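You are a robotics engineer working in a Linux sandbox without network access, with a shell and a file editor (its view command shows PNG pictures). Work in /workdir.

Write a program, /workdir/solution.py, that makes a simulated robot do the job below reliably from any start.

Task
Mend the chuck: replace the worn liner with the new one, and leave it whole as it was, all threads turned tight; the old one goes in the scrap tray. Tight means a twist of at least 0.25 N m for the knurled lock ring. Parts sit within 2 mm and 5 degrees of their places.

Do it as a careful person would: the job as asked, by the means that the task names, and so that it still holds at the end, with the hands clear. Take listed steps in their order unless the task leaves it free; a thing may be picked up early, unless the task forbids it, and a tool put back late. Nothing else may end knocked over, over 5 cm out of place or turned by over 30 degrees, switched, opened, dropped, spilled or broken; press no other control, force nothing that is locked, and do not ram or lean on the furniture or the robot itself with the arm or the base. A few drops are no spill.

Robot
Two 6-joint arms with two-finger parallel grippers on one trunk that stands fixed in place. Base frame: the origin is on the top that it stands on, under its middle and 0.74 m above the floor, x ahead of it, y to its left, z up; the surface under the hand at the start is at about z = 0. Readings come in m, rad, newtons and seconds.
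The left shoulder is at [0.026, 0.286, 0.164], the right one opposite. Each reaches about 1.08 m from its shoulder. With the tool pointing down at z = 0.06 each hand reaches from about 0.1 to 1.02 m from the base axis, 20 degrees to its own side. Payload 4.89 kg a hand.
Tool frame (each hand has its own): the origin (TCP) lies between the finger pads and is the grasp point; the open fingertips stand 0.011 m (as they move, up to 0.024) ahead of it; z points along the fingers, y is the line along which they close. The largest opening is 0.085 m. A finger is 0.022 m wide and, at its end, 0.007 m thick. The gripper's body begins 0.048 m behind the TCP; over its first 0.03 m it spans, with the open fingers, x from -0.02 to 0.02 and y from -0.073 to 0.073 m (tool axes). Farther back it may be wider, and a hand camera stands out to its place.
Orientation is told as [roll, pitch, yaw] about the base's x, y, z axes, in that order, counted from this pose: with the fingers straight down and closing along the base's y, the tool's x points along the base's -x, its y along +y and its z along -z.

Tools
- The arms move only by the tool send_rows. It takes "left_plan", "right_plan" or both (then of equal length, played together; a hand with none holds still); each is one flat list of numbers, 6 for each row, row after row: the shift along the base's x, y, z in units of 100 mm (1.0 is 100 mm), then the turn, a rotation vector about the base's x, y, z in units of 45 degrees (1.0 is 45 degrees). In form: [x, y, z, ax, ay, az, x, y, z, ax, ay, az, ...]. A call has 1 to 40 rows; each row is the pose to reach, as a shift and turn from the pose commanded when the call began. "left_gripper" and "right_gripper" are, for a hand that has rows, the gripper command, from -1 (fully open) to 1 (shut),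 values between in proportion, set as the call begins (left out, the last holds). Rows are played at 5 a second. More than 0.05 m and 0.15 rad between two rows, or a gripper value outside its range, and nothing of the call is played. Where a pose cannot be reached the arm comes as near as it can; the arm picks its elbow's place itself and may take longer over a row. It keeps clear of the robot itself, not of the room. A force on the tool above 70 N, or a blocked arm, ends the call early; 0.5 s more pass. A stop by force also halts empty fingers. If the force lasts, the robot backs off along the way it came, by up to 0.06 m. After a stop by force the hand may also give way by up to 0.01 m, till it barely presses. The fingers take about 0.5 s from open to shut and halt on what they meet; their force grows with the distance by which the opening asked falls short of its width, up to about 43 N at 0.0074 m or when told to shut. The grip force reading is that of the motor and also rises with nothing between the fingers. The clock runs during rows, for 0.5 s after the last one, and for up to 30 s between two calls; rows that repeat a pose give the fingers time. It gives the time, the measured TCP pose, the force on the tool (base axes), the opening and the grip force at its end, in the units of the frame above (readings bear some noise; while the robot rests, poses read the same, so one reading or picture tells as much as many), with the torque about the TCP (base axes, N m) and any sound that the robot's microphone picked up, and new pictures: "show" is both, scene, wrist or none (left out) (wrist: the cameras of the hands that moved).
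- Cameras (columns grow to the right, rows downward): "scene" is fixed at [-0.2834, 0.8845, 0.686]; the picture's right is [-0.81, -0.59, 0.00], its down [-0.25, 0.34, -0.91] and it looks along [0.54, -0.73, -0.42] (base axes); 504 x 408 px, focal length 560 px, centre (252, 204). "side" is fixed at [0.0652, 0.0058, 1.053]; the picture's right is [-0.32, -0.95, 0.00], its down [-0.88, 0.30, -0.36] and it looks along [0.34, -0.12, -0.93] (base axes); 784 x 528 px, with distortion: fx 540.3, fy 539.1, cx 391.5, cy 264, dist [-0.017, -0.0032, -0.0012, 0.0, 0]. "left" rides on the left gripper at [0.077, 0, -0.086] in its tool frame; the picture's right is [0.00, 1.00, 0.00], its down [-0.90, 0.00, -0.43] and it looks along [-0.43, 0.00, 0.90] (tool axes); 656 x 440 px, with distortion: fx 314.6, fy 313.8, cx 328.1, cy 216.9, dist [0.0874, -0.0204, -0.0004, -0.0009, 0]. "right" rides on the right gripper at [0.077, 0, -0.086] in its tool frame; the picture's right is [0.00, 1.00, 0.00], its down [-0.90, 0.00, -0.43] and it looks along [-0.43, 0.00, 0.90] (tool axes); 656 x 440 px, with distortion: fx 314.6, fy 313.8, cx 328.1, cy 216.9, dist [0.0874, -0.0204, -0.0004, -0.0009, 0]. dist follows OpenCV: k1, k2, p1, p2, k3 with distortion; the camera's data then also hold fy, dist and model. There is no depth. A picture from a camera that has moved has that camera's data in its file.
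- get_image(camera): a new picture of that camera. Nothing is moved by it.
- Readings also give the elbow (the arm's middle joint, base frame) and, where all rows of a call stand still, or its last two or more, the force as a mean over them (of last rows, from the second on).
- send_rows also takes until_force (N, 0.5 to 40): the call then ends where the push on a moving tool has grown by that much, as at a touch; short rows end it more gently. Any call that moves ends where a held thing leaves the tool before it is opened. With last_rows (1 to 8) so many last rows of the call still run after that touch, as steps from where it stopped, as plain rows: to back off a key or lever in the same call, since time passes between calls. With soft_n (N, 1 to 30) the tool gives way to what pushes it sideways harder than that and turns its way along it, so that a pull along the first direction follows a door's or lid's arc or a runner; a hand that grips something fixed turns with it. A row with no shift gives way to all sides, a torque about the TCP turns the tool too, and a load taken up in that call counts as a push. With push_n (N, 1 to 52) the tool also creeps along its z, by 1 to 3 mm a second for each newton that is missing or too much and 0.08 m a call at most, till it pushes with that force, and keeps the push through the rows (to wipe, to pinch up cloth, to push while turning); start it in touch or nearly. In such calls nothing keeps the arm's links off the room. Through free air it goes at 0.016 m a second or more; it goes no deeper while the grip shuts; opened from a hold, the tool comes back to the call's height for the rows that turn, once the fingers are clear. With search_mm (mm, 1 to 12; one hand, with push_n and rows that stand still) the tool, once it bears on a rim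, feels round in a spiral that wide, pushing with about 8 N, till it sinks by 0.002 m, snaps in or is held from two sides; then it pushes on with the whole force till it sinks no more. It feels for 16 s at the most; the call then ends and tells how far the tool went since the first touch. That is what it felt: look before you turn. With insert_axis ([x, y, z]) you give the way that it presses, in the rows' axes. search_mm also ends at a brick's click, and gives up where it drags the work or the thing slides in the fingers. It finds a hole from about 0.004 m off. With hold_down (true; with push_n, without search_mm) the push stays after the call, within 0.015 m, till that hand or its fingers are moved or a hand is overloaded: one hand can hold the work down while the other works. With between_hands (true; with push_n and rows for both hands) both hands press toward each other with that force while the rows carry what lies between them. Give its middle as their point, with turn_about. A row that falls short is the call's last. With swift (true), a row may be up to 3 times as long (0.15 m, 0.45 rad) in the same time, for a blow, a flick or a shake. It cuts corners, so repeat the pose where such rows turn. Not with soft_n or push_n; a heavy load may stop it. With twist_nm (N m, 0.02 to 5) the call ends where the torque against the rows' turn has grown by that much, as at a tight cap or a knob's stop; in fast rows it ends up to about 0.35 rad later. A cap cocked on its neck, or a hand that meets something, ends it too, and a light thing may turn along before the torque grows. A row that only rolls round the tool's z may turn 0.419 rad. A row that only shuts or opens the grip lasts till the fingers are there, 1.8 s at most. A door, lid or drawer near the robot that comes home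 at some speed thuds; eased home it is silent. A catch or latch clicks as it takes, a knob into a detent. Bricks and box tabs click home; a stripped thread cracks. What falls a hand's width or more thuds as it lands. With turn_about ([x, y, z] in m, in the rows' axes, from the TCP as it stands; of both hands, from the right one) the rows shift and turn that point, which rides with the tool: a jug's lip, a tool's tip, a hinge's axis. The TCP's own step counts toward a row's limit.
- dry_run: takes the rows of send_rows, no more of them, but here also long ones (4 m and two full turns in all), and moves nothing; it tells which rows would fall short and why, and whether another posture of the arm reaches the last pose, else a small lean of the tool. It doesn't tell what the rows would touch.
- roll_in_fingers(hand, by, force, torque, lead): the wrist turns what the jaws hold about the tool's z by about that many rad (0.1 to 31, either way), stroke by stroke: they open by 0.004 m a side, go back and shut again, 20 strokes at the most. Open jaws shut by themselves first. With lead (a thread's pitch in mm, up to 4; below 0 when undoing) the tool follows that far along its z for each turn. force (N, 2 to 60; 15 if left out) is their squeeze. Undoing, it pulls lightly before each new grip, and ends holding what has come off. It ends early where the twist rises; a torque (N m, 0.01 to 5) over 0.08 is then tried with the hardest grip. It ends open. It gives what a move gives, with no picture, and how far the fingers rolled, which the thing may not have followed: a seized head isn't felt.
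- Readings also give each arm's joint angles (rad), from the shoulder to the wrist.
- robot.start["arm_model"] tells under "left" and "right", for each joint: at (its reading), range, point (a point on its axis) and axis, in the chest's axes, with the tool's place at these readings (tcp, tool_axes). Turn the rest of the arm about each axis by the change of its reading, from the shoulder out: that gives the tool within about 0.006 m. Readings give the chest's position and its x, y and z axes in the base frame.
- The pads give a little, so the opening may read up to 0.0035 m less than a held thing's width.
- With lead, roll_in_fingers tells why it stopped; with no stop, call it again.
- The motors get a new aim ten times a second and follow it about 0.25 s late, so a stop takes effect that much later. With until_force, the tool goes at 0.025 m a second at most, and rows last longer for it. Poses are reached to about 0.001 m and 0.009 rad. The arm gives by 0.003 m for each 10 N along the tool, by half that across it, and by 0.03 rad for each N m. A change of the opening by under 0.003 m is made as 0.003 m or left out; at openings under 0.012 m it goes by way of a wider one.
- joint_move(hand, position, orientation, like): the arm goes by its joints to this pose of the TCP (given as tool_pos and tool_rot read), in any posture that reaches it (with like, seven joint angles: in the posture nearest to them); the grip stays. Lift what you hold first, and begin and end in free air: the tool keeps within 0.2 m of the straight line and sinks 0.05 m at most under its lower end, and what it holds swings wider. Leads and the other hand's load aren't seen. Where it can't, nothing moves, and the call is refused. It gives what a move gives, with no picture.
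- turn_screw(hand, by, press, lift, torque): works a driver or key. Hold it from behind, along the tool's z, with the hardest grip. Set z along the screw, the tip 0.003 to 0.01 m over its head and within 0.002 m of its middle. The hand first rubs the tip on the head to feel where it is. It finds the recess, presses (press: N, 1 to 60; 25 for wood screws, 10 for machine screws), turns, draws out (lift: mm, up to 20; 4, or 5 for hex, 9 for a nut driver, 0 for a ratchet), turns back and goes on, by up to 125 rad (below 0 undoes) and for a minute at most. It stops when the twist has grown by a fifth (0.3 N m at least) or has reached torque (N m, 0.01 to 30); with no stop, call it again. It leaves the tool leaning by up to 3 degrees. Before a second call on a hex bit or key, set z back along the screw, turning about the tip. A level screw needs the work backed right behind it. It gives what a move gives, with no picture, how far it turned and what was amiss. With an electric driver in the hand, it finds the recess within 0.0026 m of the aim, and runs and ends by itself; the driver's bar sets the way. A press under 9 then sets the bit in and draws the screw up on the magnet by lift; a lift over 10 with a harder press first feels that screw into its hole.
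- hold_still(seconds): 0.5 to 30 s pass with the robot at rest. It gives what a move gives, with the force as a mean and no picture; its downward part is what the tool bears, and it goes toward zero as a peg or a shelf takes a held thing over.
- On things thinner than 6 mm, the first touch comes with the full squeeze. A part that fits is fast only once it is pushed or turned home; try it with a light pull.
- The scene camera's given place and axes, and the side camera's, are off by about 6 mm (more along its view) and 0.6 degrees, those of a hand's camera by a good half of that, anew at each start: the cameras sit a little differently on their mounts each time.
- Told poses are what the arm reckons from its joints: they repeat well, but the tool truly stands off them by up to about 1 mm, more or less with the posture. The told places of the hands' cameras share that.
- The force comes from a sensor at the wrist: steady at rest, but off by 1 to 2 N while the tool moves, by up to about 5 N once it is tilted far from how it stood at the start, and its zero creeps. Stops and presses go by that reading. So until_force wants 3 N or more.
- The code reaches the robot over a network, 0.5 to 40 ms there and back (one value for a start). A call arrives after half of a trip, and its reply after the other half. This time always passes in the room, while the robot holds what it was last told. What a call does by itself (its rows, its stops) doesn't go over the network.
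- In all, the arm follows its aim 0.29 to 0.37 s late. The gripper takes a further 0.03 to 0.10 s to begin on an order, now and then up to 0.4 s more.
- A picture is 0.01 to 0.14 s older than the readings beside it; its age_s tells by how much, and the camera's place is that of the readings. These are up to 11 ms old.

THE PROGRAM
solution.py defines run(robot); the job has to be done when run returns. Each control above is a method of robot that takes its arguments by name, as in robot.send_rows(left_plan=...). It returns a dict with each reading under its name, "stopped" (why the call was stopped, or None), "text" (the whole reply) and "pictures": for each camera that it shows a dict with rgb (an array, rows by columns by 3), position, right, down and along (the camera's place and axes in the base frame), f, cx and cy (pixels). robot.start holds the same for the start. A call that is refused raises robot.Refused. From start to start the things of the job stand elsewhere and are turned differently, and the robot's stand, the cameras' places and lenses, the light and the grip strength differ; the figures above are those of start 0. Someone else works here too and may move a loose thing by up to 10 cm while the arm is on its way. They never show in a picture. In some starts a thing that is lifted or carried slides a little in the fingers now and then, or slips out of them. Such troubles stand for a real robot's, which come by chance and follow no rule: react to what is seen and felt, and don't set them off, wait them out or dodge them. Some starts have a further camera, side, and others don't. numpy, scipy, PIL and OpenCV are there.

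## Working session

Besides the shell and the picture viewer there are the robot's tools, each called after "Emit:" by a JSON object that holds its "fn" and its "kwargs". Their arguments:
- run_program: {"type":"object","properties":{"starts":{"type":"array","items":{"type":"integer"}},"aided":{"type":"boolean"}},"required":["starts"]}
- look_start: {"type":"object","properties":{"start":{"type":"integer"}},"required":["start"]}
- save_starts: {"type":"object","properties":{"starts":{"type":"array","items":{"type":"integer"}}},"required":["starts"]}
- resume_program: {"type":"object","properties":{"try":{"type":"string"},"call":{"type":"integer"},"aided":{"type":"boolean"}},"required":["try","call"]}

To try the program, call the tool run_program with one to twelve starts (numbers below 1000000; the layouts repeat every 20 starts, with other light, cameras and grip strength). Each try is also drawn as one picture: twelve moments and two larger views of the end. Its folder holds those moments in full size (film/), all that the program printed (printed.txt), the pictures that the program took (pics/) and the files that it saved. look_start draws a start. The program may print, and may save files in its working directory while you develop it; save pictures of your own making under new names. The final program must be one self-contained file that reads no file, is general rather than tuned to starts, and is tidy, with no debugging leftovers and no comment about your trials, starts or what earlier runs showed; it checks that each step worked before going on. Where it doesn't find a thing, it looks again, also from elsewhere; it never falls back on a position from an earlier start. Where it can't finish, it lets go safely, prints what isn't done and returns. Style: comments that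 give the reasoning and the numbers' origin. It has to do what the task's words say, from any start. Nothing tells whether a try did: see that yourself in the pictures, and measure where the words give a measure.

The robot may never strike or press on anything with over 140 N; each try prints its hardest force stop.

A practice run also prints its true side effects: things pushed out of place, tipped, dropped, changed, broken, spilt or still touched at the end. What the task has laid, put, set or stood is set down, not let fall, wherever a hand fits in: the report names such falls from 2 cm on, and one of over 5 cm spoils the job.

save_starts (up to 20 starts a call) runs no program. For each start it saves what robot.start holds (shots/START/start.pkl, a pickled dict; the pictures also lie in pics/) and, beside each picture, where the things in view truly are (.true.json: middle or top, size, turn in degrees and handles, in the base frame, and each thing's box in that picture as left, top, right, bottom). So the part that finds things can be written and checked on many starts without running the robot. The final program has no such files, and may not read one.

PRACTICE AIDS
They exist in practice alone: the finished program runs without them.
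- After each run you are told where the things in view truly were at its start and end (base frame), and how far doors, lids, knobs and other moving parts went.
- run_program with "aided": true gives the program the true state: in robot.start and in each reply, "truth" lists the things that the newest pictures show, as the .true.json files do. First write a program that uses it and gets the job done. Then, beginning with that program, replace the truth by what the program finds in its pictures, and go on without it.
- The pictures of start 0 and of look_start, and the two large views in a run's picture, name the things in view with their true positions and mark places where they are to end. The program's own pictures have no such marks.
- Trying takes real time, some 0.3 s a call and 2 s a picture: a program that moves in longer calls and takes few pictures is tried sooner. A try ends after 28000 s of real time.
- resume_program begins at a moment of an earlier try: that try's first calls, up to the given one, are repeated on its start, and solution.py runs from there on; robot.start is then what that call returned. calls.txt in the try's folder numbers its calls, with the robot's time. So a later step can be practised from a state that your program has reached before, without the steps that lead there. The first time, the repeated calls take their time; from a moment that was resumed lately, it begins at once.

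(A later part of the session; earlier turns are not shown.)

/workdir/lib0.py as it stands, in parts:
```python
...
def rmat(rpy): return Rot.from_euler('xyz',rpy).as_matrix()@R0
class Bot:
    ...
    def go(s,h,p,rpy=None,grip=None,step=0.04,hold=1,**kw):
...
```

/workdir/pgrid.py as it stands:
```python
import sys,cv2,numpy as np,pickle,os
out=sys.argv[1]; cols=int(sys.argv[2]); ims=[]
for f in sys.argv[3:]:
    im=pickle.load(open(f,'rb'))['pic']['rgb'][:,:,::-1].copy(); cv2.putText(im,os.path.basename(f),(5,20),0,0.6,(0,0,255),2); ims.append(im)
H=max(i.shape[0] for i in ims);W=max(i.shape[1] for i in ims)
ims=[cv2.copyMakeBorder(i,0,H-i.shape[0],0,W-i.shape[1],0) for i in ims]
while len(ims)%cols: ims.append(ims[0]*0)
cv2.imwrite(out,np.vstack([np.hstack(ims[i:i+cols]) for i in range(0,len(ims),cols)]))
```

```bash
cd /workdir; cut -c1-200 runs/005_start0/printed.txt | head -42; python3 pgrid.py g.png 3 runs/005_start0/*.pkl
```

```text
go t 209.8 left [0.3518, 0.0963, 0.1305] [-0.002, -0.004, 0.004] F [-0.2, -0.6, -0.5] T [0.09, -0.04, 0.0] w 0.0384 1.7 stop None
go t 211.3 left [0.3526, 0.0976, 0.0347] [0.002, 0.0, -0.005] F [-0.9, -0.4, 3.9] T [0.06, -0.04, 0.02] w 0.0387 3.3 stop None
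grip t 213.0 left [0.352, 0.0973, 0.0334] [0.002, 0.0, -0.005] F [-0.2, -0.2, 0.2] T [0.02, -0.02, -0.01] w 0.0504 0.1 stop None
grip t 214.7 left [0.352, 0.0973, 0.0334] [0.002, 0.0, -0.005] F [-0.2, -0.3, 0.2] T [0.05, -0.02, 0.0] w 0.0424 0.0 stop None
grip t 216.2 left [0.352, 0.0973, 0.0336] [0.002, 0.0, -0.005] F [-0.3, -0.2, -0.3] T [0.03, -0.03, -0.01] w 0.0408 0.2 stop stopped in row 4 (left hand): the held thing left the tool; the commanded p
grip t 217.8 left [0.3518, 0.0974, 0.0343] [0.002, 0.0, -0.005] F [-0.6, 0.2, 1.2] T [0.01, -0.01, 0.0] w 0.036 8.2 stop None
go t 219.3 left [0.3517, 0.0976, 0.1298] [0.002, 0.0, -0.005] F [-0.6, -0.2, -0.9] T [0.03, -0.08, -0.02] w 0.036 8.5 stop None
go t 221.1 left [0.3591, -0.0495, 0.1145] [0.003, 0.0, -0.005] F [0.0, 0.3, 0.0] T [-0.06, 0.01, 0.01] w 0.036 8.0 stop None
    [{'name': 'new liner', 'centre': [0.359, -0.049, 0.093], 'size': [0.04, 0.04, 0.024], 'yaw': -56.0, 'tilt': 0, 'foot_top_z': [0.081, 0.105]}]
go t 222.6 left [0.3599, -0.0497, 0.1008] [0.002, -0.002, -0.005] F [-0.3, -0.5, -0.3] T [0.06, -0.04, -0.01] w 0.036 7.9 stop stopped in row 1 (left hand): the force on the tool changed by as much as
    [{'name': 'new liner', 'centre': [0.36, -0.05, 0.079], 'size': [0.04, 0.04, 0.024], 'yaw': -57.0, 'tilt': 1, 'foot_top_z': [0.066, 0.091]}]
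grip t 224.3 left [0.36, -0.0497, 0.1009] [0.002, 0.0, -0.005] F [-0.1, -0.7, -0.2] T [0.09, -0.02, 0.0] w 0.0605 0.0 stop None
    [{'name': 'new liner', 'centre': [0.36, -0.05, 0.07], 'size': [0.04, 0.04, 0.024], 'yaw': -57.0, 'tilt': 0, 'foot_top_z': [0.058, 0.082]}]
go t 225.4 left [0.3599, -0.0498, 0.1401] [0.002, -0.002, -0.005] F [-0.3, 0.1, -0.6] T [-0.03, -0.02, -0.01] w 0.0605 0.0 stop None
grip t 227.2 left [0.3598, -0.0498, 0.1402] [0.002, 0.0, 0.004] F [0.0, 0.1, -0.8] T [-0.03, 0.01, -0.02] w 0.0705 0.0 stop None
go t 228.8 left [0.2401, -0.06, 0.1401] [0.002, -0.001, 0.004] F [-0.1, -0.8, 0.1] T [0.12, -0.01, 0.01] w 0.0705 0.1 stop None
go t 230.3 left [0.2396, -0.0597, 0.0236] [0.002, 0.0, 0.004] F [0.3, 0.0, -0.2] T [0.01, 0.05, 0.0] w 0.0705 0.1 stop None
grip t 232.0 left [0.2395, -0.0596, 0.0237] [0.002, -0.001, 0.004] F [-0.1, -0.1, 0.2] T [0.01, -0.03, 0.0] w 0.0488 20.5 stop None
go t 233.5 left [0.2397, -0.06, 0.1395] [0.002, 0.0, 0.004] F [-0.2, 0.0, -1.3] T [-0.01, -0.03, -0.04] w 0.0488 20.8 stop None
go t 235.2 left [0.3601, -0.0501, 0.1406] [0.002, -0.001, 0.004] F [-0.5, 0.0, -1.5] T [-0.02, -0.07, 0.0] w 0.0488 20.9 stop None
go t 236.3 left [0.3598, -0.0499, 0.1122] [0.002, -0.001, 0.004] F [-0.4, -0.3, -0.6] T [0.05, -0.06, 0.01] w 0.0488 21.0 stop None
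    [{'name': 'brass collar', 'centre': [0.36, -0.05, 0.096], 'size': [0.049, 0.049, 0.016], 'yaw': -90.0, 'tilt': 0, 'foot_top_z': [0.088, 0.104]}]
go t 238.0 left [0.3598, -0.05, 0.094] [0.002, -0.001, 0.004] F [0.1, -0.7, -0.5] T [0.09, -0.02, 0.0] w 0.0488 21.3 stop stopped in row 1 (left hand): the force on the tool changed by as much as was 
    [{'name': 'brass collar', 'centre': [0.36, -0.05, 0.079], 'size': [0.049, 0.049, 0.016], 'yaw': -90.0, 'tilt': 0, 'foot_top_z': [0.071, 0.087]}]
    [{'name': 'new liner', 'centre': [0.36, -0.05, 0.07], 'size': [0.04, 0.04, 0.024], 'yaw': -57.0, 'tilt': 0, 'foot_top_z': [0.058, 0.082]}]
grip t 239.7 left [0.3597, -0.05, 0.0945] [0.002, -0.001, 0.004] F [-0.1, -0.7, 0.1] T [0.09, -0.01, -0.04] w 0.0705 0.0 stop None
    [{'name': 'brass collar', 'centre': [0.36, -0.05, 0.079], 'size': [0.049, 0.049, 0.016], 'yaw': -90.0, 'tilt': 0, 'foot_top_z': [0.071, 0.087]}]
go t 241.0 left [0.3598, -0.0501, 0.1408] [-0.003, 0.005, -0.005] F [-0.2, 0.4, -0.3] T [-0.07, -0.01, -0.01] w 0.0705 0.0 stop None
grip t 242.7 left [0.3598, -0.0501, 0.1408] [-0.003, 0.005, -0.005] F [-0.1, 0.1, -0.2] T [-0.02, 0.01, -0.02] w 0.0803 0.1 stop None
go t 244.4 left [0.2599, 0.0602, 0.14] [-0.003, 0.005, -0.005] F [0.0, -1.0, -0.2] T [0.17, -0.01, -0.02] w 0.0803 0.0 stop None
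go t 245.9 left [0.2596, 0.0608, 0.0235] [-0.004, 0.007, -0.005] F [-0.4, -0.2, 0.3] T [0.02, -0.06, 0.0] w 0.0803 0.0 stop None
grip t 247.6 left [0.2596, 0.0609, 0.0236] [-0.002, 0.007, -0.005] F [-0.5, -0.2, 0.5] T [0.04, -0.08, -0.01] w 0.058 42.8 stop None
go t 249.1 left [0.2599, 0.0607, 0.1409] [-0.002, 0.007, -0.005] F [0.1, 0.1, -1.2] T [-0.03, 0.01, -0.02] w 0.058 42.7 stop None
go t 250.8 left [0.3601, -0.0498, 0.1403] [-0.002, 0.007, -0.005] F [-0.5, -0.3, -0.7] T [0.04, -0.08, -0.02] w 0.058 43.2 stop None
go t 251.9 left [0.3601, -0.0498, 0.1159] [-0.002, 0.007, -0.005] F [-0.7, -0.4, 0.1] T [0.07, -0.11, 0.01] w 0.058 43.0 stop None
    [{'name': 'knurled lock ring', 'centre': [0.36, -0.05, 0.092], 'size': [0.058, 0.058, 0.03], 'yaw': -92.0, 'tilt': 1, 'foot_top_z': [0.077, 0.108]}]
go t 253.3 left [0.3601, -0.05, 0.1051] [0.0, 0.007, -0.006] F [-0.3, -0.2, 1.5] T [0.13, -0.03, -0.01] w 0.058 43.3 stop stopped in row 1 (left hand): the force on the tool changed by as much as was 
    [{'name': 'knurled lock ring', 'centre': [0.36, -0.05, 0.081], 'size': [0.058, 0.058, 0.03], 'yaw': -92.0, 'tilt': 0, 'foot_top_z': [0.066, 0.096]}]
: [[1.0, 0.0, 0.0], [0.0, 1.0, 0.0], [0.0, 0.0, 1.0]]
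fingers rolled: 9.006
strokes: 4
 t 285.2 left [0.3601, -0.0502, 0.1024] [0.0, 0.003, -2.717] F [-0.1, 0.0, 0.1] T [-0.01, -0.02, 0.0] w 0.072 0.0 stop None
```

View /workdir/g.png

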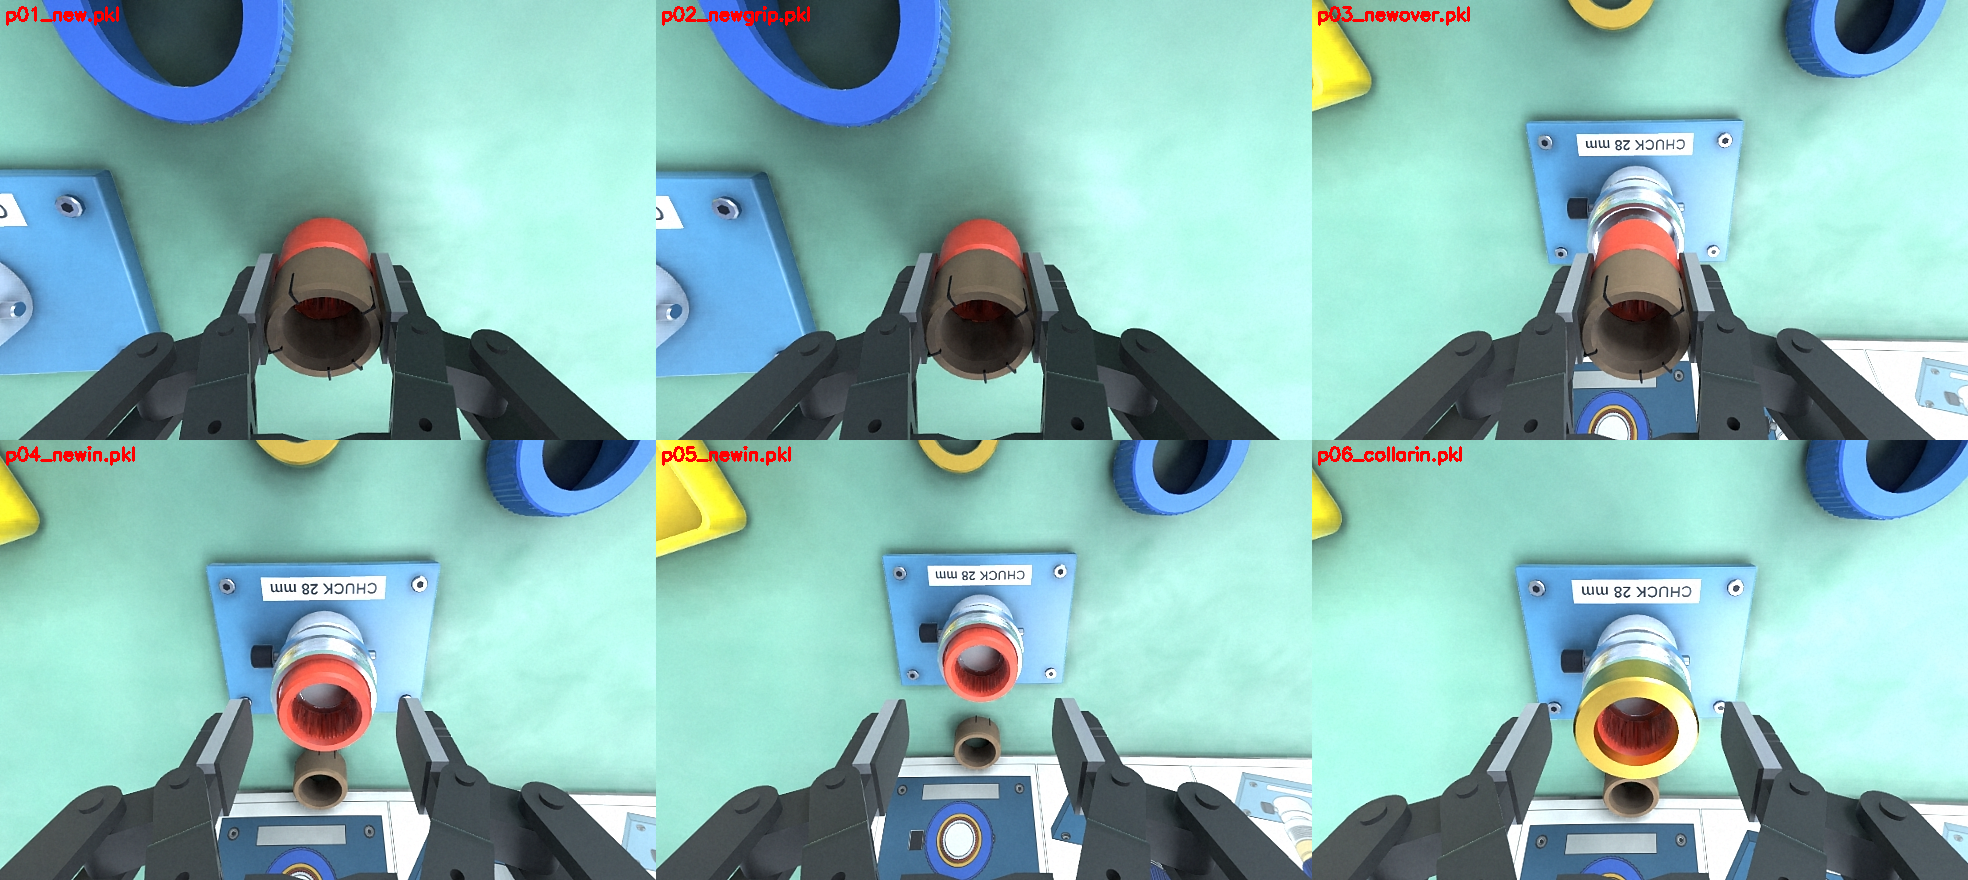

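View /workdir/runs/005_start0/film.png

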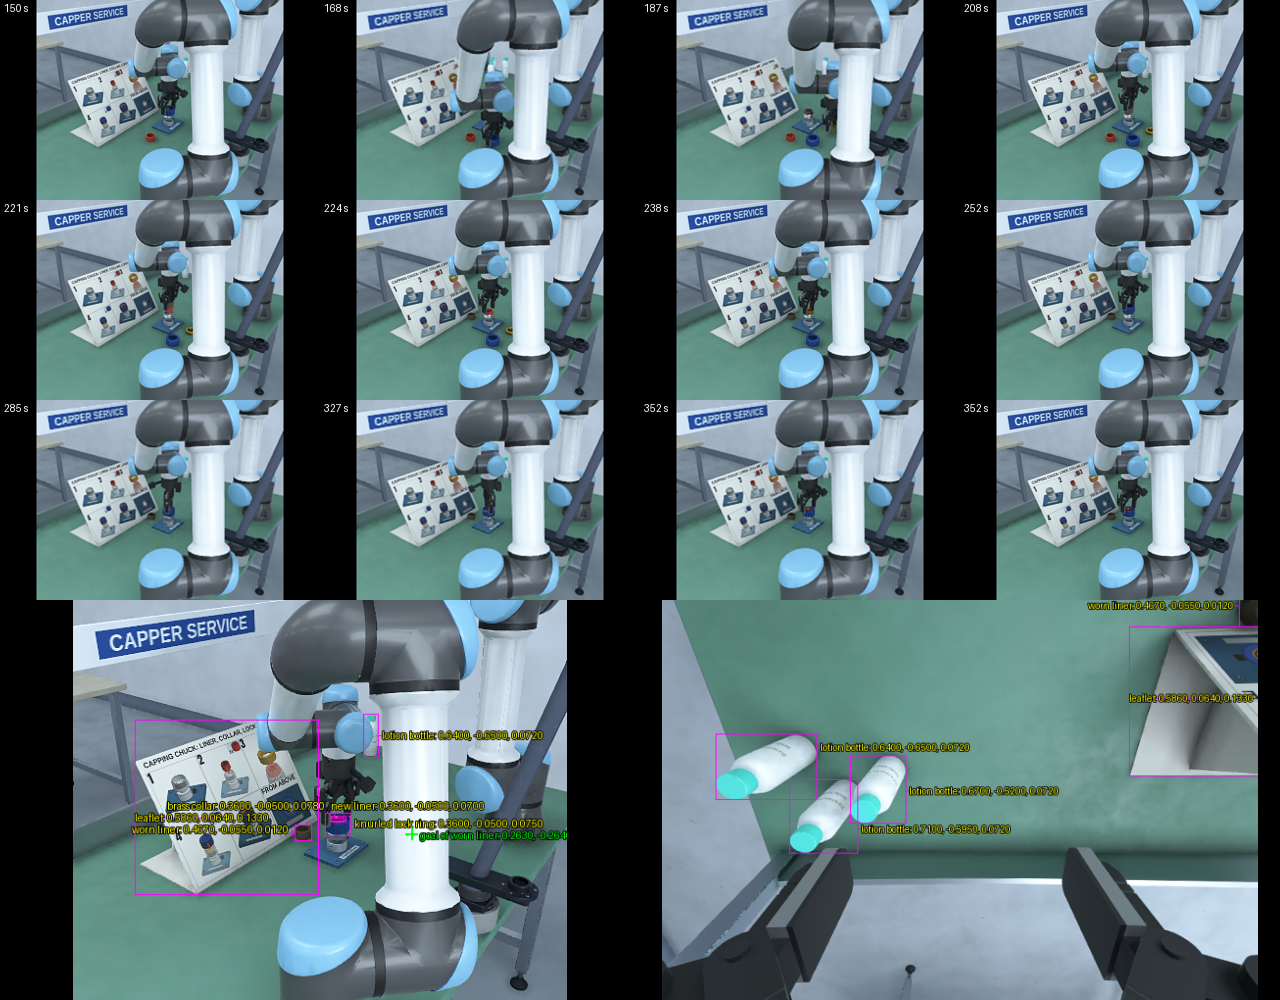

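```bash
cd /workdir; cat > e5.py <<'E'
import time
def dry(b,h,pts):
    rows=[]
    for p,rpy in pts:
        d=np.array(p)-b.p[h]; rv=Rot.from_matrix(rmat(rpy)@b.R[h].T).as_rotvec()
        rows+=list(d/0.1)+list(rv/(np.pi/4))
    t=time.time()
    o=b.r.dry_run(**{h+'_plan':[float(x) for x in rows]})
    print(h,pts[-1],round(time.time()-t,2),{k:v for k,v in o.items() if k not in('truth','pictures')})
def run(robot):
    b=Bot(robot)
    b.go('left',[0.4,0.3,0.35]); b.go('right',[0.4,-0.45,0.35])
    for h in('left','right'):
        for p in([-0.004,0.194,0.035],[0.263,-0.264,0.04],[0.011,0.151,0.035],[0.131,-0.096,0.04]):
            for y in (0,1.57,-1.57):
                dry(b,h,[([0.3,0.1,0.2],[0,0,y]),([p[0],p[1],0.15],[0,0,y]),(p,[0,0,y])])
E
cat lib0.py e5.py > solution.py
```

```text
(no output)
```

Emit:
{"fn": "run_program", "kwargs": {"starts": [5]}}

```text
start 5: the program ran to its end; ended at 4 s after 26 calls; force stops 0; side effects: none; picture: runs/006_start5/film.png
truly, at the start (base frame, m): new liner middle [-0.004, 0.194, 0.012], turned 65.0 degrees; brass collar middle [0.21, 0.0, 0.079], turned -90.0 degrees; knurled lock ring middle [0.21, 0.0, 0.075], turned -90.0 degrees; worn liner middle [0.21, 0.0, 0.07], turned -90.0 degrees; scrap tray top [0.193, -0.197, 0.004], turned -61.0 degrees; leaflet middle [0.451, 0.051, 0.133], turned -96.0 degrees; lotion bottle middle [0.52, -0.47, 0.072], turned -110.0 degrees
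truly, at the end (base frame, m): new liner middle [-0.004, 0.194, 0.012], turned 65.0 degrees; brass collar middle [0.21, 0.0, 0.079], turned -90.0 degrees; knurled lock ring middle [0.21, 0.0, 0.075], turned -90.0 degrees; worn liner middle [0.21, 0.0, 0.07], turned -90.0 degrees; scrap tray top [0.193, -0.197, 0.004], turned -61.0 degrees; lotion bottle middle [0.52, -0.47, 0.072], turned -110.0 degrees; lotion bottle middle [0.49, -0.6, 0.072], turned -82.0 degrees; lotion bottle middle [0.56, -0.545, 0.072], turned -96.0 degrees; leaflet middle [0.451, 0.051, 0.133], turned -96.0 degrees
rt': 'row 2, 3 (row 2: the arm would meet the other arm; short by 0.129 m and 0.0 rad; no clear posture reaches the last pose from here; it does with the tool turned by [0.0, -0.524, 0.0] rad about the base axes)'}
right ([0.263, -0.264, 0.04], [0, 0, 0]) 0.24 {'stopped': None, 'text': 'every row is in reach', 'every row is in reach': ''}
right ([0.263, -0.264, 0.04], [0, 0, 1.57]) 0.24 {'stopped': None, 'text': 'every row is in reach', 'every row is in reach': ''}
right ([0.263, -0.264, 0.04], [0, 0, -1.57]) 0.22 {'stopped': None, 'text': 'every row is in reach', 'every row is in reach': ''}
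right ([0.011, 0.151, 0.035], [0, 0, 0]) 0.46 {'stopped': None, 'text': 'right hand would fall short: row 2, 3 (row 2: the arm would meet the other arm; short by 0.098 m and 0.0 rad; no clear posture reaches the last pose from here; it does with the tool turned by [0.192, 0.192, 0.0] rad about the base axes)', 'right hand would fall short': 'row 2, 3 (row 2: the arm would meet the other arm; short by 0.098 m and 0.0 rad; no clear posture reaches the last pose from here; it does with the tool turned by [0.192, 0.192, 0.0] rad about the base axes)'}
right ([0.011, 0.151, 0.035], [0, 0, 1.57]) 0.43 {'stopped': None, 'text': 'right hand would fall short: row 2, 3 (row 2: the arm would meet the other arm; short by 0.033 m and 0.0 rad; no clear posture reaches the last pose from here; it does with the tool turned by [0.192, 0.192, 0.0] rad about the base axes)', 'right hand would fall short': 'row 2, 3 (row 2: the arm would meet the other arm; short by 0.033 m and 0.0 rad; no clear posture reaches the last pose from here; it does with the tool turned by [0.192, 0.192, 0.0] rad about the base axes)'}
right ([0.011, 0.151, 0.035], [0, 0, -1.57]) 0.47 {'stopped': None, 'text': 'right hand would fall short: row 2, 3 (row 2: the arm would meet the other arm; short by 0.096 m and 0.0 rad; no clear posture reaches the last pose from here)', 'right hand would fall short': 'row 2, 3 (row 2: the arm would meet the other arm; short by 0.096 m and 0.0 rad; no clear posture reaches the last pose from here)'}
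right ([0.131, -0.096, 0.04], [0, 0, 0]) 0.21 {'stopped': None, 'text': 'every row is in reach', 'every row is in reach': ''}
right ([0.131, -0.096, 0.04], [0, 0, 1.57]) 0.22 {'stopped': None, 'text': 'every row is in reach', 'every row is in reach': ''}
right ([0.131, -0.096, 0.04], [0, 0, -1.57]) 0.24 {'stopped': None, 'text': 'every row is in reach', 'every row is in reach': ''}
```

```bash
cd /workdir; sed -e "s/, '\(left\|right\) hand would.*//; s/, 'every.*//; s/{'stopped': None, 'text'://" runs/006_start5/printed.txt | cut -c1-300 | head -18
```

```text
go t 2.1 left [0.4003, 0.3002, 0.3499] [0.0, -0.002, 0.0] F [-0.8, 0.0, -0.3] T [0.01, -0.11, 0.0] w 0.0851 0.2 stop None
go t 4.3 right [0.4, -0.4494, 0.35] [-0.003, 0.0, -0.002] F [0.4, -0.2, -0.1] T [0.03, 0.06, 0.01] w 0.0851 0.1 stop None
left ([-0.004, 0.194, 0.035], [0, 0, 0]) 0.2  "left hand would fall short: row 3 (row 3: the arm would meet the robot's body; short by 0.01 m and 0.0 rad; no clear posture reaches the last pose from here; it does with the tool turned by [-0.262, 0.0, 0.0] rad about the base axes)"
left ([-0.004, 0.194, 0.035], [0, 0, 1.57]) 0.34  "left hand would fall short: row 3 (row 3: the arm would meet the robot's body; short by 0.008 m and 0.0 rad; no clear posture reaches the last pose from here; it does with the tool turned by [0.0, -0.262, 0.0] rad about the base axes)"
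left ([-0.004, 0.194, 0.035], [0, 0, -1.57]) 0.33  "left hand would fall short: row 3 (row 3: the arm would meet the robot's body; short by 0.01 m and 0.0 rad; no clear posture reaches the last pose from here; it does with the tool turned by [0.192, 0.192, 0.0] rad about the base axes)"
left ([0.263, -0.264, 0.04], [0, 0, 0]) 0.38  'left hand would fall short: row 2, 3 (row 2: the arm would meet the other arm; short by 0.022 m and 0.0 rad; no clear posture reaches the last pose from here; it does with the tool turned by [-0.524, 0.0, 0.0] rad about the base axes)'
left ([0.263, -0.264, 0.04], [0, 0, 1.57]) 0.39  'left hand would fall short: row 2, 3 (row 2: the arm would meet the other arm; short by 0.022 m and 0.0 rad; no clear posture reaches the last pose from here; it does with the tool turned by [-0.262, 0.0, 0.0] rad about the base axes)'
left ([0.263, -0.264, 0.04], [0, 0, -1.57]) 0.4  'left hand would fall short: row 2, 3 (row 2: the arm would meet the other arm; short by 0.022 m and 0.0 rad; no clear posture reaches the last pose from here; it does with the tool turned by [0.0, 0.262, 0.0] rad about the base axes)'
left ([0.011, 0.151, 0.035], [0, 0, 0]) 0.18  'every row is in reach'
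left ([0.011, 0.151, 0.035], [0, 0, 1.57]) 0.23  'every row is in reach'
left ([0.011, 0.151, 0.035], [0, 0, -1.57]) 0.22  'every row is in reach'
left ([0.131, -0.096, 0.04], [0, 0, 0]) 0.19  'every row is in reach'
left ([0.131, -0.096, 0.04], [0, 0, 1.57]) 0.2  'every row is in reach'
left ([0.131, -0.096, 0.04], [0, 0, -1.57]) 0.21  'every row is in reach'
right ([-0.004, 0.194, 0.035], [0, 0, 0]) 0.57  'right hand would fall short: row 2, 3 (row 2: the arm would meet the other arm; short by 0.139 m and 0.0 rad; no clear posture reaches the last pose from here; it does with the tool turned by [0.0, -0.524, 0.0] rad about the base axes)'
right ([-0.004, 0.194, 0.035], [0, 0, 1.57]) 0.45  'right hand would fall short: row 2, 3 (row 2: the arm would meet the other arm; short by 0.109 m and 0.0 rad; no clear posture reaches the last pose from here; it does with the tool turned by [0.0, -0.262, 0.0] rad about the base axes)'
right ([-0.004, 0.194, 0.035], [0, 0, -1.57]) 0.51  'right hand would fall short: row 2, 3 (row 2: the arm would meet the other arm; short by 0.129 m and 0.0 rad; no clear posture reaches the last pose from here; it does with the tool turned by [0.0, -0.524, 0.0] rad about the base axes)'
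right ([0.263, -0.264, 0.04], [0, 0, 0]) 0.24  'every row is in reach'
```

```bash
cd /workdir; cat > lib1.py <<'E'
import numpy as np, cv2, pickle
from scipy.spatial.transform import Rotation as Rot
R0=np.diag([-1.,1.,-1.])
def rmat(rpy): return Rot.from_euler('xyz',rpy).as_matrix()@R0
def truth(o,name):
    t=[x for x in o['truth'] if x['name']==name]
    return t[0] if t else None
class Bot:
    def __init__(s,robot):
        s.r=robot; s.last=robot.start; s.n=0
    def pos(s,h): return np.array(s.last[h+'_tool_pos'])
    def rpy(s,h):
        r=np.array(s.last[h+'_tool_rot']); q=s.last[h+'_joint angles']
        y=(q[6]-q[0])*(1 if h=='left' else -1)
        r[2]+=2*np.pi*round((y-r[2])/2/np.pi); return r
    def rep(s,h,tag=''):
        l=s.last
        print(tag,l['t'],h[0],l[h+'_tool_pos'],l[h+'_tool_rot'],'F',l[h+'_contact_force'],'T',l[h+'_torque'],'w',l[h+'_gripper_width'],l[h+'_grasp_force'],(l['stopped'] or '')[:90], l.get('sound') or '')
    def rows(s,h,pts,step=0.04,astep=0.13):
        p0=s.pos(h); a0=s.rpy(h); R=rmat(a0); out=[]; p,a=p0,a0
        for q,b in pts:
            q=np.array(q,float); b=a if b is None else np.array(b,float)
            n=max(1,int(np.ceil(max(np.linalg.norm(q-p)/step,np.linalg.norm(b-a)/astep))))
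            for k in range(1,n+1):
                out.append(list((p+(q-p)*k/n-p0)/0.1)+list(Rot.from_matrix(rmat(a+(b-a)*k/n)@R.T).as_rotvec()/(np.pi/4)))
            p,a=q,b
        return out
    def reach(s,h,pts):
        rows=s.rows(h,pts,1,1.0)
        o=s.r.dry_run(**{h+'_plan':[float(x) for r in rows for x in r]})
        return 'fall short' not in o['text']
    def go(s,h,p,rpy=None,w=None,step=0.04,hold=1,quiet=False,**kw):
        if rpy is not None and abs(rpy[2]-s.rpy(h)[2])>2.8:
            s.go(h,(s.pos(h)+p)/2,(s.rpy(h)+rpy)/2,w,step,0)
        rows=s.rows(h,[(p,rpy)],step); rows+= [rows[-1]]*hold
        a={h+'_plan':[float(x) for r in rows for x in r]}
        if w is not None: a[h+'_gripper']=float(np.clip(1-2*w/0.085,-1,1))
        s.last=s.r.send_rows(**a,**kw)
        if not quiet or s.last['stopped'] or np.linalg.norm(s.pos(h)-p)>0.003: s.rep(h,'go'+str(np.round(p,4)))
        return s.last
    def fine(s,h,p,rpy):
        for k in range(3):
            s.go(h,p,rpy,quiet=True)
            if np.linalg.norm(s.pos(h)-p)<0.0004: break
        s.rep(h,'fine%d '%k+str(np.round(s.pos(h)-p,4)))
    def grip(s,h,w,n=3):
        g=float(np.clip(1-2*w/0.085,-1,1))
        s.last=s.r.send_rows(**{h+'_plan':[0.]*6*n,h+'_gripper':g}); s.rep(h,'grip')
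    def pic(s,c,name=None):
        o=s.r.get_image(camera=c); p=o['pictures'][c]
        s.n+=1
        pickle.dump({'pic':p,'hand':c,'truth':o.get('truth'),'state':{k:v for k,v in s.last.items() if k not in('pictures','truth')}},open(f'p{s.n:02d}_{name or c}.pkl','wb'))
        s.o=o
        return o
E
cat > e6.py <<'E'
NAMES={'ring':'knurled lock ring','collar':'brass collar','worn':'worn liner','new':'new liner'}
SG={'left':1,'right':-1}
def home(b,h):
    p=b.pos(h); b.go(h,[p[0],p[1],max(p[2],0.22)],quiet=True)
    b.go(h,[0.38,0.5*SG[h],0.36],[0,0,0],w=0.085,quiet=True)
def inhand(b,h,n,tag):
    o=b.pic(h,'held_'+n+'_'+tag); t=truth(o,NAMES[n])
    if t is None: print('NOT SEEN',n); return None
    d=np.array(t['centre'])-b.pos(h)
    print('   INHAND',n,tag,np.round(d,4),'tilt',t['tilt'],'at',t['centre'])
    return d
def pick(b,h,n,dz,w,yaw=0):
    A=[0,0,yaw]
    for k in range(3):
        t=truth(b.pic(h,'far_'+n),NAMES[n]) or truth(b.r.start,NAMES[n]); c=np.array(t['centre'])
        b.go(h,[c[0],c[1],0.15],A,w=0.075,quiet=True)
        t=truth(b.pic(h,'hover_'+n),NAMES[n]); c2=np.array(t['centre'])
        if np.linalg.norm(c2-c)>0.003: print('   MOVED at hover',n,c,c2); continue
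        b.go(h,c+[0,0,0.055],A,quiet=True)
        t=truth(b.pic(h,'near_'+n),NAMES[n]); c2=np.array(t['centre'])
        if np.linalg.norm(c2-c)>0.003: print('   MOVED at near',n,c,c2); b.go(h,[c[0],c[1],0.15],A,quiet=True);continue
        b.fine(h,c+[0,0,dz],A)
        t=truth(b.pic(h,'at_'+n),NAMES[n]); c2=np.array(t['centre'])
        if np.linalg.norm(c2-c)>0.003: print('   MOVED at at',n,c,c2); b.go(h,[c[0],c[1],0.15],A,quiet=True);continue
        break
    b.grip(h,w)
    b.go(h,c+[0,0,dz+0.03],A,step=0.01)
    inhand(b,h,n,'lift')
    b.go(h,[c[0],c[1],0.15],A,quiet=True)
def park(b,h,n,xy,half,yaw=0,floor=0,wo=0.075):
    A=[0,0,yaw]
    b.go(h,[xy[0],xy[1],0.15],A,quiet=True)
    d=inhand(b,h,n,'over')
    if np.linalg.norm(d)>0.05: raise SystemExit
    b.go(h,[xy[0],xy[1],floor+half-d[2]+0.012],A,quiet=True)
    b.go(h,[xy[0],xy[1],floor+half-d[2]-0.006],A,until_force=4)
    b.grip(h,wo)
    b.go(h,[xy[0],xy[1],0.15],A,quiet=True)
    print('   PARKED',truth(b.pic(h,'parked_'+n),NAMES[n]))
def mount(b,h,n,C,zc,yaw=0):
    A=[0,0,yaw]
    b.go(h,[C[0],C[1],0.15],A,quiet=True)
    d=inhand(b,h,n,'over')
    if np.linalg.norm(d)>0.05: raise SystemExit
    p=np.array([C[0],C[1],zc])-d*[0,0,1]
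    b.fine(h,p+[0,0,0.03],A)
    d=inhand(b,h,n,'near')
    b.go(h,p-[0,0,0.004],A,until_force=5)
    d=inhand(b,h,n,'in')
def run(robot):
    try: run2(robot)
    except SystemExit:
        b=B[0]
        for c in ('left','right','scene'): print(b.pic(c,'lost')['truth'][:4])
B=[]
def run2(robot):
    b=Bot(robot); B.append(b)
    C=np.array(truth(robot.start,NAMES['ring'])['centre'])
    for h in SG:
        p=b.pos(h); b.go(h,[p[0],p[1],0.38],quiet=True); home(b,h)
    for h in ('right','left'):
        s=SG[h]
        for p,a in (([0.30,0.25*s,0.40],[0,0.3,0]),([0.40,0.0,0.40],[0,0.3,0]),([0.22,0.1*s,0.38],[0,0.44,0])):
            b.go(h,p,a,quiet=True); b.pic(h,'survey_'+h)
        b.go(h,[C[0],C[1],0.22],[0,0,0],quiet=True); b.pic(h,'cal_'+h)
        for z,y in((0.12,0),(0.12,1.2),(0.12,-1.0),(0.12,-2.4),(0.082,-1.0),(0.082,0)):
            b.go(h,[C[0],C[1],z],[0,0,y*s],quiet=True); b.pic(h,'cal_'+h)
        if h=='right': home(b,h)
    h='left'
    b.grip(h,0.068)
    b.last=robot.roll_in_fingers(hand=h,by=-26,force=40,torque=1.0,lead=-2.0); b.rep(h,'roll %s %s'%(b.last.get('fingers rolled'),b.last.get('strokes')))
    a=b.rpy(h)
    b.go(h,[C[0],C[1],0.15],[0,0,a[2]],step=0.01)
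    inhand(b,h,'ring','lift')
    T=truth(robot.start,'scrap tray'); N=np.array(truth(robot.start,'new liner')['centre']); L=np.array(truth(robot.start,'leaflet')['centre'])
    obs=[(C,0.07),(np.array(T['top']),0.08),(N,0.03),(np.array([0.03,0,0]),0.07),(np.array([0.06,0.42,0]),0.2)]
    def spot():
        best=None
        for x in np.arange(0.12,L[0]-0.2,0.01):
            for y in np.arange(-0.1,0.4,0.01):
                cl=min(np.hypot(x-o[0],y-o[1])-r for o,r in obs)
                sc=min(cl,0.075)*10-np.hypot(x-C[0],y-C[1])
                if best is None or sc>best[0]: best=(sc,x,y)
        obs.append((np.array([best[1],best[2],0]),0.03)); return best[1:]
    park(b,h,'ring',spot(),0.015)
    pick(b,h,'collar',0.0155,0.043)
    park(b,h,'collar',spot(),0.008)
    ty=(np.radians(T['yaw'])+np.pi)%np.pi-np.pi/2
    h2='left' if T['top'][1]>-0.1 else 'right'
    if h2!=h: home(b,h); b.go(h2,[C[0],C[1],0.25],[0,0,0],quiet=True)
    pick(b,h2,'worn',0.026,0.033)
    b.go(h2,[T['top'][0],T['top'][1],0.15],[0,0,ty],quiet=True)
    T2=truth(b.pic(h2,'tray'),'scrap tray'); print('   TRAY',T,T2)
    park(b,h2,'worn',T2['top'],0.012,ty,0.004,0.05)
    if h2!=h: home(b,h2); b.go(h,[C[0],C[1],0.25],[0,0,0],quiet=True)
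    b.go(h,[C[0],C[1],0.15],[0,0,0],quiet=True); b.pic(h,'bare')
    pick(b,h,'new',0.022,0.033)
    mount(b,h,'new',C,0.07); b.grip(h,0.06); b.go(h,[C[0],C[1],0.13],quiet=True); print('   SEATED',truth(b.pic(h,'seated_new'),NAMES['new']))
    pick(b,h,'collar',0.0155,0.043)
    mount(b,h,'collar',C,0.0785); b.grip(h,0.07); b.go(h,[C[0],C[1],0.13],quiet=True); print('   SEATED',truth(b.pic(h,'seated_collar'),NAMES['collar']))
    pick(b,h,'ring',0.008,0.0)
    mount(b,h,'ring',C,0.081)
    b.last=robot.roll_in_fingers(hand=h,by=26,force=40,torque=0.5,lead=2.0); b.rep(h,'roll %s %s'%(b.last.get('fingers rolled'),b.last.get('strokes')))
    b.go(h,[C[0],C[1],0.13],[0,0,b.rpy(h)[2]],quiet=True); print('   SEATED',truth(b.pic(h,'seated_ring'),NAMES['ring']))
    home(b,h)
E
cat lib1.py e6.py > solution.py
```

```text
(no output)
```

Emit:
{"fn": "run_program", "kwargs": {"starts": [1,3,4], "aided": true}}

```text
start 1: the program ran to its end; ended at 149 s after 57 calls; force stops 0; side effects: none; picture: runs/007_start1/film.png
truly, at the start (base frame, m): new liner middle [0.188, 0.116, 0.012], turned -166.0 degrees; brass collar middle [0.36, 0.1, 0.079], turned -90.0 degrees; knurled lock ring middle [0.36, 0.1, 0.075], turned -90.0 degrees; worn liner middle [0.36, 0.1, 0.07], turned -90.0 degrees; scrap tray top [0.233, -0.003, 0.004], turned -80.0 degrees; leaflet middle [0.602, 0.156, 0.133], turned -109.0 degrees; scrap tray middle [0.233, -0.003, 0.018], turned -80.0 degrees
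truly, at the end (base frame, m): new liner middle [0.188, 0.116, 0.012], turned -166.0 degrees; brass collar middle [0.36, 0.1, 0.079], turned -90.0 degrees; knurled lock ring middle [0.36, 0.1, 0.08], turned 30.0 degrees; worn liner middle [0.36, 0.1, 0.07], turned -90.0 degrees; scrap tray top [0.233, -0.003, 0.004], turned -80.0 degrees; leaflet middle [0.602, 0.156, 0.133], turned -109.0 degrees; scrap tray middle [0.233, -0.003, 0.018], turned -80.0 degrees; lotion bottle middle [0.64, -0.5, 0.072], turned -82.0 degrees; lotion bottle middle [0.67, -0.37, 0.072], turned -110.0 degrees; lotion bottle middle [0.71, -0.445, 0.072], turned -96.0 degrees
grip 72.4 l [0.3599, 0.1002, 0.0817] [-0.002, 0.0, -0.005] F [-0.3, 0.0, -0.6] T [-0.01, -0.04, 0.02] w 0.0684 0.1  
roll -14.661 6 142.2 l [0.3592, 0.0997, 0.0873] [-0.002, -0.019, 2.075] F [-0.2, 0.1, -0.2] T [-0.02, -0.02, -0.01] w 0.072 0.1  
go[0.36 0.1  0.15] 144.5 l [0.3599, 0.1002, 0.1498] [0.004, 0.0, 2.075] F [-0.1, 0.3, -0.4] T [-0.05, -0.02, -0.01] w 0.072 0.0  
   INHAND ring lift [ 0.0001 -0.0002 -0.0698] tilt 0 at [0.36, 0.1, 0.08]
   INHAND ring over [ 0.0398 -0.1401 -0.0704] tilt 0 at [0.36, 0.1, 0.08]
[{'name': 'new liner', 'centre': [0.188, 0.116, 0.012], 'size': [0.04, 0.04, 0.024], 'yaw': -166.0, 'tilt': 0, 'foot_top_z': [0.0, 0.024]}, {'name': 'brass collar', 'centre': [0.36, 0.1, 0.079], 'size': [0.049, 0.049, 0.016], 'yaw': -90.0, 'tilt': 0, 'foot_top_z': [0.071, 0.087]}, {'name': 'knurled lock ring', 'centre': [0.36, 0.1, 0.08], 'size': [0.058, 0.058, 0.03], 'yaw': 30.0, 'tilt': 0, 'foot_top_z': [0.065, 0.095]}, {'name': 'worn liner', 'centre': [0.36, 0.1, 0.07], 'size': [0.04, 0.04, 0.024], 'yaw': -90.0, 'tilt': 0, 'foot_top_z': [0.058, 0.082]}]
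[{'name': 'new liner', 'centre': [0.188, 0.116, 0.012], 'size': [0.04, 0.04, 0.024], 'yaw': -166.0, 'tilt': 0, 'foot_top_z': [0.0, 0.024]}, {'name': 'brass collar', 'centre': [0.36, 0.1, 0.079], 'size': [0.049, 0.049, 0.016], 'yaw': -90.0, 'tilt': 0, 'foot_top_z': [0.071, 0.087]}, {'name': 'knurled lock ring', 'centre': [0.36, 0.1, 0.08], 'size': [0.058, 0.058, 0.03], 'yaw': 30.0, 'tilt': 0, 'foot_top_z': [0.065, 0.095]}, {'name': 'worn liner', 'centre': [0.36, 0.1, 0.07], 'size': [0.04, 0.04, 0.024], 'yaw': -90.0, 'tilt': 0, 'foot_top_z': [0.058, 0.082]}]
[{'name': 'new liner', 'centre': [0.188, 0.116, 0.012], 'size': [0.04, 0.04, 0.024], 'yaw': -166.0, 'tilt': 0, 'foot_top_z': [0.0, 0.024]}, {'name': 'brass collar', 'centre': [0.36, 0.1, 0.079], 'size': [0.049, 0.049, 0.016], 'yaw': -90.0, 'tilt': 0, 'foot_top_z': [0.071, 0.087]}, {'name': 'knurled lock ring', 'centre': [0.36, 0.1, 0.08], 'size': [0.058, 0.058, 0.03], 'yaw': 30.0, 'tilt': 0, 'foot_top_z': [0.065, 0.095]}, {'name': 'worn liner', 'centre': [0.36, 0.1, 0.07], 'size': [0.04, 0.04, 0.024], 'yaw': -90.0, 'tilt': 0, 'foot_top_z': [0.058, 0.082]}]

start 3: the program ran to its end; ended at 144 s after 57 calls; force stops 0; side effects: none; picture: runs/007_start3/film.png
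truly, at the start (base frame, m): new liner middle [0.461, 0.1, 0.012], turned -45.0 degrees; brass collar middle [0.36, 0.1, 0.079], turned -90.0 degrees; knurled lock ring middle [0.36, 0.1, 0.075], turned -90.0 degrees; worn liner middle [0.36, 0.1, 0.07], turned -90.0 degrees; scrap tray top [0.342, -0.07, 0.004], turned -115.0 degrees; leaflet middle [0.635, 0.134, 0.133], turned -88.0 degrees; scrap tray middle [0.342, -0.07, 0.018], turned -115.0 degrees; lotion bottle middle [0.67, -0.37, 0.072], turned -110.0 degrees; lotion bottle middle [0.71, -0.445, 0.072], turned -96.0 degrees
truly, at the end (base frame, m): new liner middle [0.461, 0.1, 0.012], turned -45.0 degrees; brass collar middle [0.36, 0.1, 0.079], turned -90.0 degrees; knurled lock ring middle [0.36, 0.1, 0.08], turned 30.0 degrees; worn liner middle [0.36, 0.1, 0.07], turned -90.0 degrees; scrap tray top [0.342, -0.07, 0.004], turned -115.0 degrees; leaflet middle [0.635, 0.134, 0.133], turned -88.0 degrees; scrap tray middle [0.342, -0.07, 0.018], turned -115.0 degrees; lotion bottle middle [0.64, -0.5, 0.072], turned -82.0 degrees; lotion bottle middle [0.67, -0.37, 0.072], turned -110.0 degrees; lotion bottle middle [0.71, -0.445, 0.072], turned -96.0 degrees
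grip 69.8 l [0.36, 0.0999, 0.0818] [-0.002, -0.002, -0.003] F [-0.3, 0.0, -0.4] T [0.01, -0.03, 0.0] w 0.0683 0.0  
roll -14.661 6 137.8 l [0.3601, 0.0994, 0.0863] [-0.007, 0.007, 2.087] F [0.2, 1.0, -0.5] T [-0.13, 0.04, -0.01] w 0.072 0.0  
go[0.36 0.1  0.15] 140.1 l [0.3602, 0.1006, 0.15] [-0.002, 0.002, 2.087] F [-0.1, -0.3, 0.2] T [0.05, 0.0, -0.02] w 0.072 0.0  
   INHAND ring lift [-0.0002 -0.0006 -0.07  ] tilt 0 at [0.36, 0.1, 0.08]
   INHAND ring over [ 0.0403 -0.1398 -0.0698] tilt 0 at [0.36, 0.1, 0.08]
[{'name': 'new liner', 'centre': [0.461, 0.1, 0.012], 'size': [0.04, 0.04, 0.024], 'yaw': -45.0, 'tilt': 0, 'foot_top_z': [0.0, 0.024]}, {'name': 'brass collar', 'centre': [0.36, 0.1, 0.079], 'size': [0.049, 0.049, 0.016], 'yaw': -90.0, 'tilt': 0, 'foot_top_z': [0.071, 0.087]}, {'name': 'knurled lock ring', 'centre': [0.36, 0.1, 0.08], 'size': [0.058, 0.058, 0.03], 'yaw': 30.0, 'tilt': 0, 'foot_top_z': [0.065, 0.095]}, {'name': 'worn liner', 'centre': [0.36, 0.1, 0.07], 'size': [0.04, 0.04, 0.024], 'yaw': -90.0, 'tilt': 0, 'foot_top_z': [0.058, 0.082]}]
[{'name': 'new liner', 'centre': [0.461, 0.1, 0.012], 'size': [0.04, 0.04, 0.024], 'yaw': -45.0, 'tilt': 0, 'foot_top_z': [0.0, 0.024]}, {'name': 'brass collar', 'centre': [0.36, 0.1, 0.079], 'size': [0.049, 0.049, 0.016], 'yaw': -90.0, 'tilt': 0, 'foot_top_z': [0.071, 0.087]}, {'name': 'knurled lock ring', 'centre': [0.36, 0.1, 0.08], 'size': [0.058, 0.058, 0.03], 'yaw': 30.0, 'tilt': 0, 'foot_top_z': [0.065, 0.095]}, {'name': 'worn liner', 'centre': [0.36, 0.1, 0.07], 'size': [0.04, 0.04, 0.024], 'yaw': -90.0, 'tilt': 0, 'foot_top_z': [0.058, 0.082]}]
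[{'name': 'new liner', 'centre': [0.461, 0.1, 0.012], 'size': [0.04, 0.04, 0.024], 'yaw': -45.0, 'tilt': 0, 'foot_top_z': [0.0, 0.024]}, {'name': 'brass collar', 'centre': [0.36, 0.1, 0.079], 'size': [0.049, 0.049, 0.016], 'yaw': -90.0, 'tilt': 0, 'foot_top_z': [0.071, 0.087]}, {'name': 'knurled lock ring', 'centre': [0.36, 0.1, 0.08], 'size': [0.058, 0.058, 0.03], 'yaw': 30.0, 'tilt': 0, 'foot_top_z': [0.065, 0.095]}, {'name': 'worn liner', 'centre': [0.36, 0.1, 0.07], 'size': [0.04, 0.04, 0.024], 'yaw': -90.0, 'tilt': 0, 'foot_top_z': [0.058, 0.082]}]

start 4: the program ran to its end; ended at 142 s after 57 calls; force stops 0; side effects: none; picture: runs/007_start4/film.png
truly, at the start (base frame, m): new liner middle [0.207, 0.248, 0.012], turned -124.0 degrees; brass collar middle [0.36, 0.1, 0.079], turned -90.0 degrees; knurled lock ring middle [0.36, 0.1, 0.075], turned -90.0 degrees; worn liner middle [0.36, 0.1, 0.07], turned -90.0 degrees; scrap tray top [0.314, -0.072, 0.004], turned -101.0 degrees; scrap tray middle [0.314, -0.072, 0.018], turned -101.0 degrees; leaflet middle [0.616, 0.148, 0.133], turned -108.0 degrees; lotion bottle middle [0.67, -0.37, 0.072], turned -110.0 degrees
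truly, at the end (base frame, m): new liner middle [0.207, 0.248, 0.012], turned -124.0 degrees; brass collar middle [0.36, 0.1, 0.079], turned -90.0 degrees; knurled lock ring middle [0.36, 0.1, 0.08], turned 29.0 degrees; worn liner middle [0.36, 0.1, 0.07], turned -90.0 degrees; scrap tray top [0.314, -0.072, 0.004], turned -101.0 degrees; leaflet middle [0.616, 0.148, 0.133], turned -108.0 degrees; scrap tray middle [0.314, -0.072, 0.018], turned -101.0 degrees; lotion bottle middle [0.64, -0.5, 0.072], turned -82.0 degrees; lotion bottle middle [0.67, -0.37, 0.072], turned -110.0 degrees; lotion bottle middle [0.71, -0.445, 0.072], turned -96.0 degrees
grip 67.5 l [0.3596, 0.1, 0.0815] [-0.002, 0.004, -0.002] F [0.2, -0.6, -0.3] T [0.08, 0.01, 0.0] w 0.0683 0.0  
roll -14.661 6 135.9 l [0.3599, 0.0998, 0.0867] [0.005, 0.007, 2.089] F [0.6, -0.2, -0.1] T [0.05, 0.09, -0.02] w 0.0719 0.1  
go[0.36 0.1  0.15] 138.2 l [0.3595, 0.0998, 0.1507] [0.0, 0.0, 2.089] F [0.4, -0.3, 0.1] T [0.05, 0.08, -0.02] w 0.0719 0.1  
   INHAND ring lift [ 0.0005  0.0002 -0.0707] tilt 0 at [0.36, 0.1, 0.08]
   INHAND ring over [ 0.0399 -0.1397 -0.0694] tilt 0 at [0.36, 0.1, 0.08]
[{'name': 'new liner', 'centre': [0.207, 0.248, 0.012], 'size': [0.04, 0.04, 0.024], 'yaw': -124.0, 'tilt': 0, 'foot_top_z': [0.0, 0.024]}, {'name': 'brass collar', 'centre': [0.36, 0.1, 0.079], 'size': [0.049, 0.049, 0.016], 'yaw': -90.0, 'tilt': 0, 'foot_top_z': [0.071, 0.087]}, {'name': 'knurled lock ring', 'centre': [0.36, 0.1, 0.08], 'size': [0.058, 0.058, 0.03], 'yaw': 29.0, 'tilt': 0, 'foot_top_z': [0.065, 0.095]}, {'name': 'worn liner', 'centre': [0.36, 0.1, 0.07], 'size': [0.04, 0.04, 0.024], 'yaw': -90.0, 'tilt': 0, 'foot_top_z': [0.058, 0.082]}]
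[{'name': 'new liner', 'centre': [0.207, 0.248, 0.012], 'size': [0.04, 0.04, 0.024], 'yaw': -124.0, 'tilt': 0, 'foot_top_z': [0.0, 0.024]}, {'name': 'brass collar', 'centre': [0.36, 0.1, 0.079], 'size': [0.049, 0.049, 0.016], 'yaw': -90.0, 'tilt': 0, 'foot_top_z': [0.071, 0.087]}, {'name': 'knurled lock ring', 'centre': [0.36, 0.1, 0.08], 'size': [0.058, 0.058, 0.03], 'yaw': 29.0, 'tilt': 0, 'foot_top_z': [0.065, 0.095]}, {'name': 'worn liner', 'centre': [0.36, 0.1, 0.07], 'size': [0.04, 0.04, 0.024], 'yaw': -90.0, 'tilt': 0, 'foot_top_z': [0.058, 0.082]}]
[{'name': 'new liner', 'centre': [0.207, 0.248, 0.012], 'size': [0.04, 0.04, 0.024], 'yaw': -124.0, 'tilt': 0, 'foot_top_z': [0.0, 0.024]}, {'name': 'brass collar', 'centre': [0.36, 0.1, 0.079], 'size': [0.049, 0.049, 0.016], 'yaw': -90.0, 'tilt': 0, 'foot_top_z': [0.071, 0.087]}, {'name': 'knurled lock ring', 'centre': [0.36, 0.1, 0.08], 'size': [0.058, 0.058, 0.03], 'yaw': 29.0, 'tilt': 0, 'foot_top_z': [0.065, 0.095]}, {'name': 'worn liner', 'centre': [0.36, 0.1, 0.07], 'size': [0.04, 0.04, 0.024], 'yaw': -90.0, 'tilt': 0, 'foot_top_z': [0.058, 0.082]}]
```

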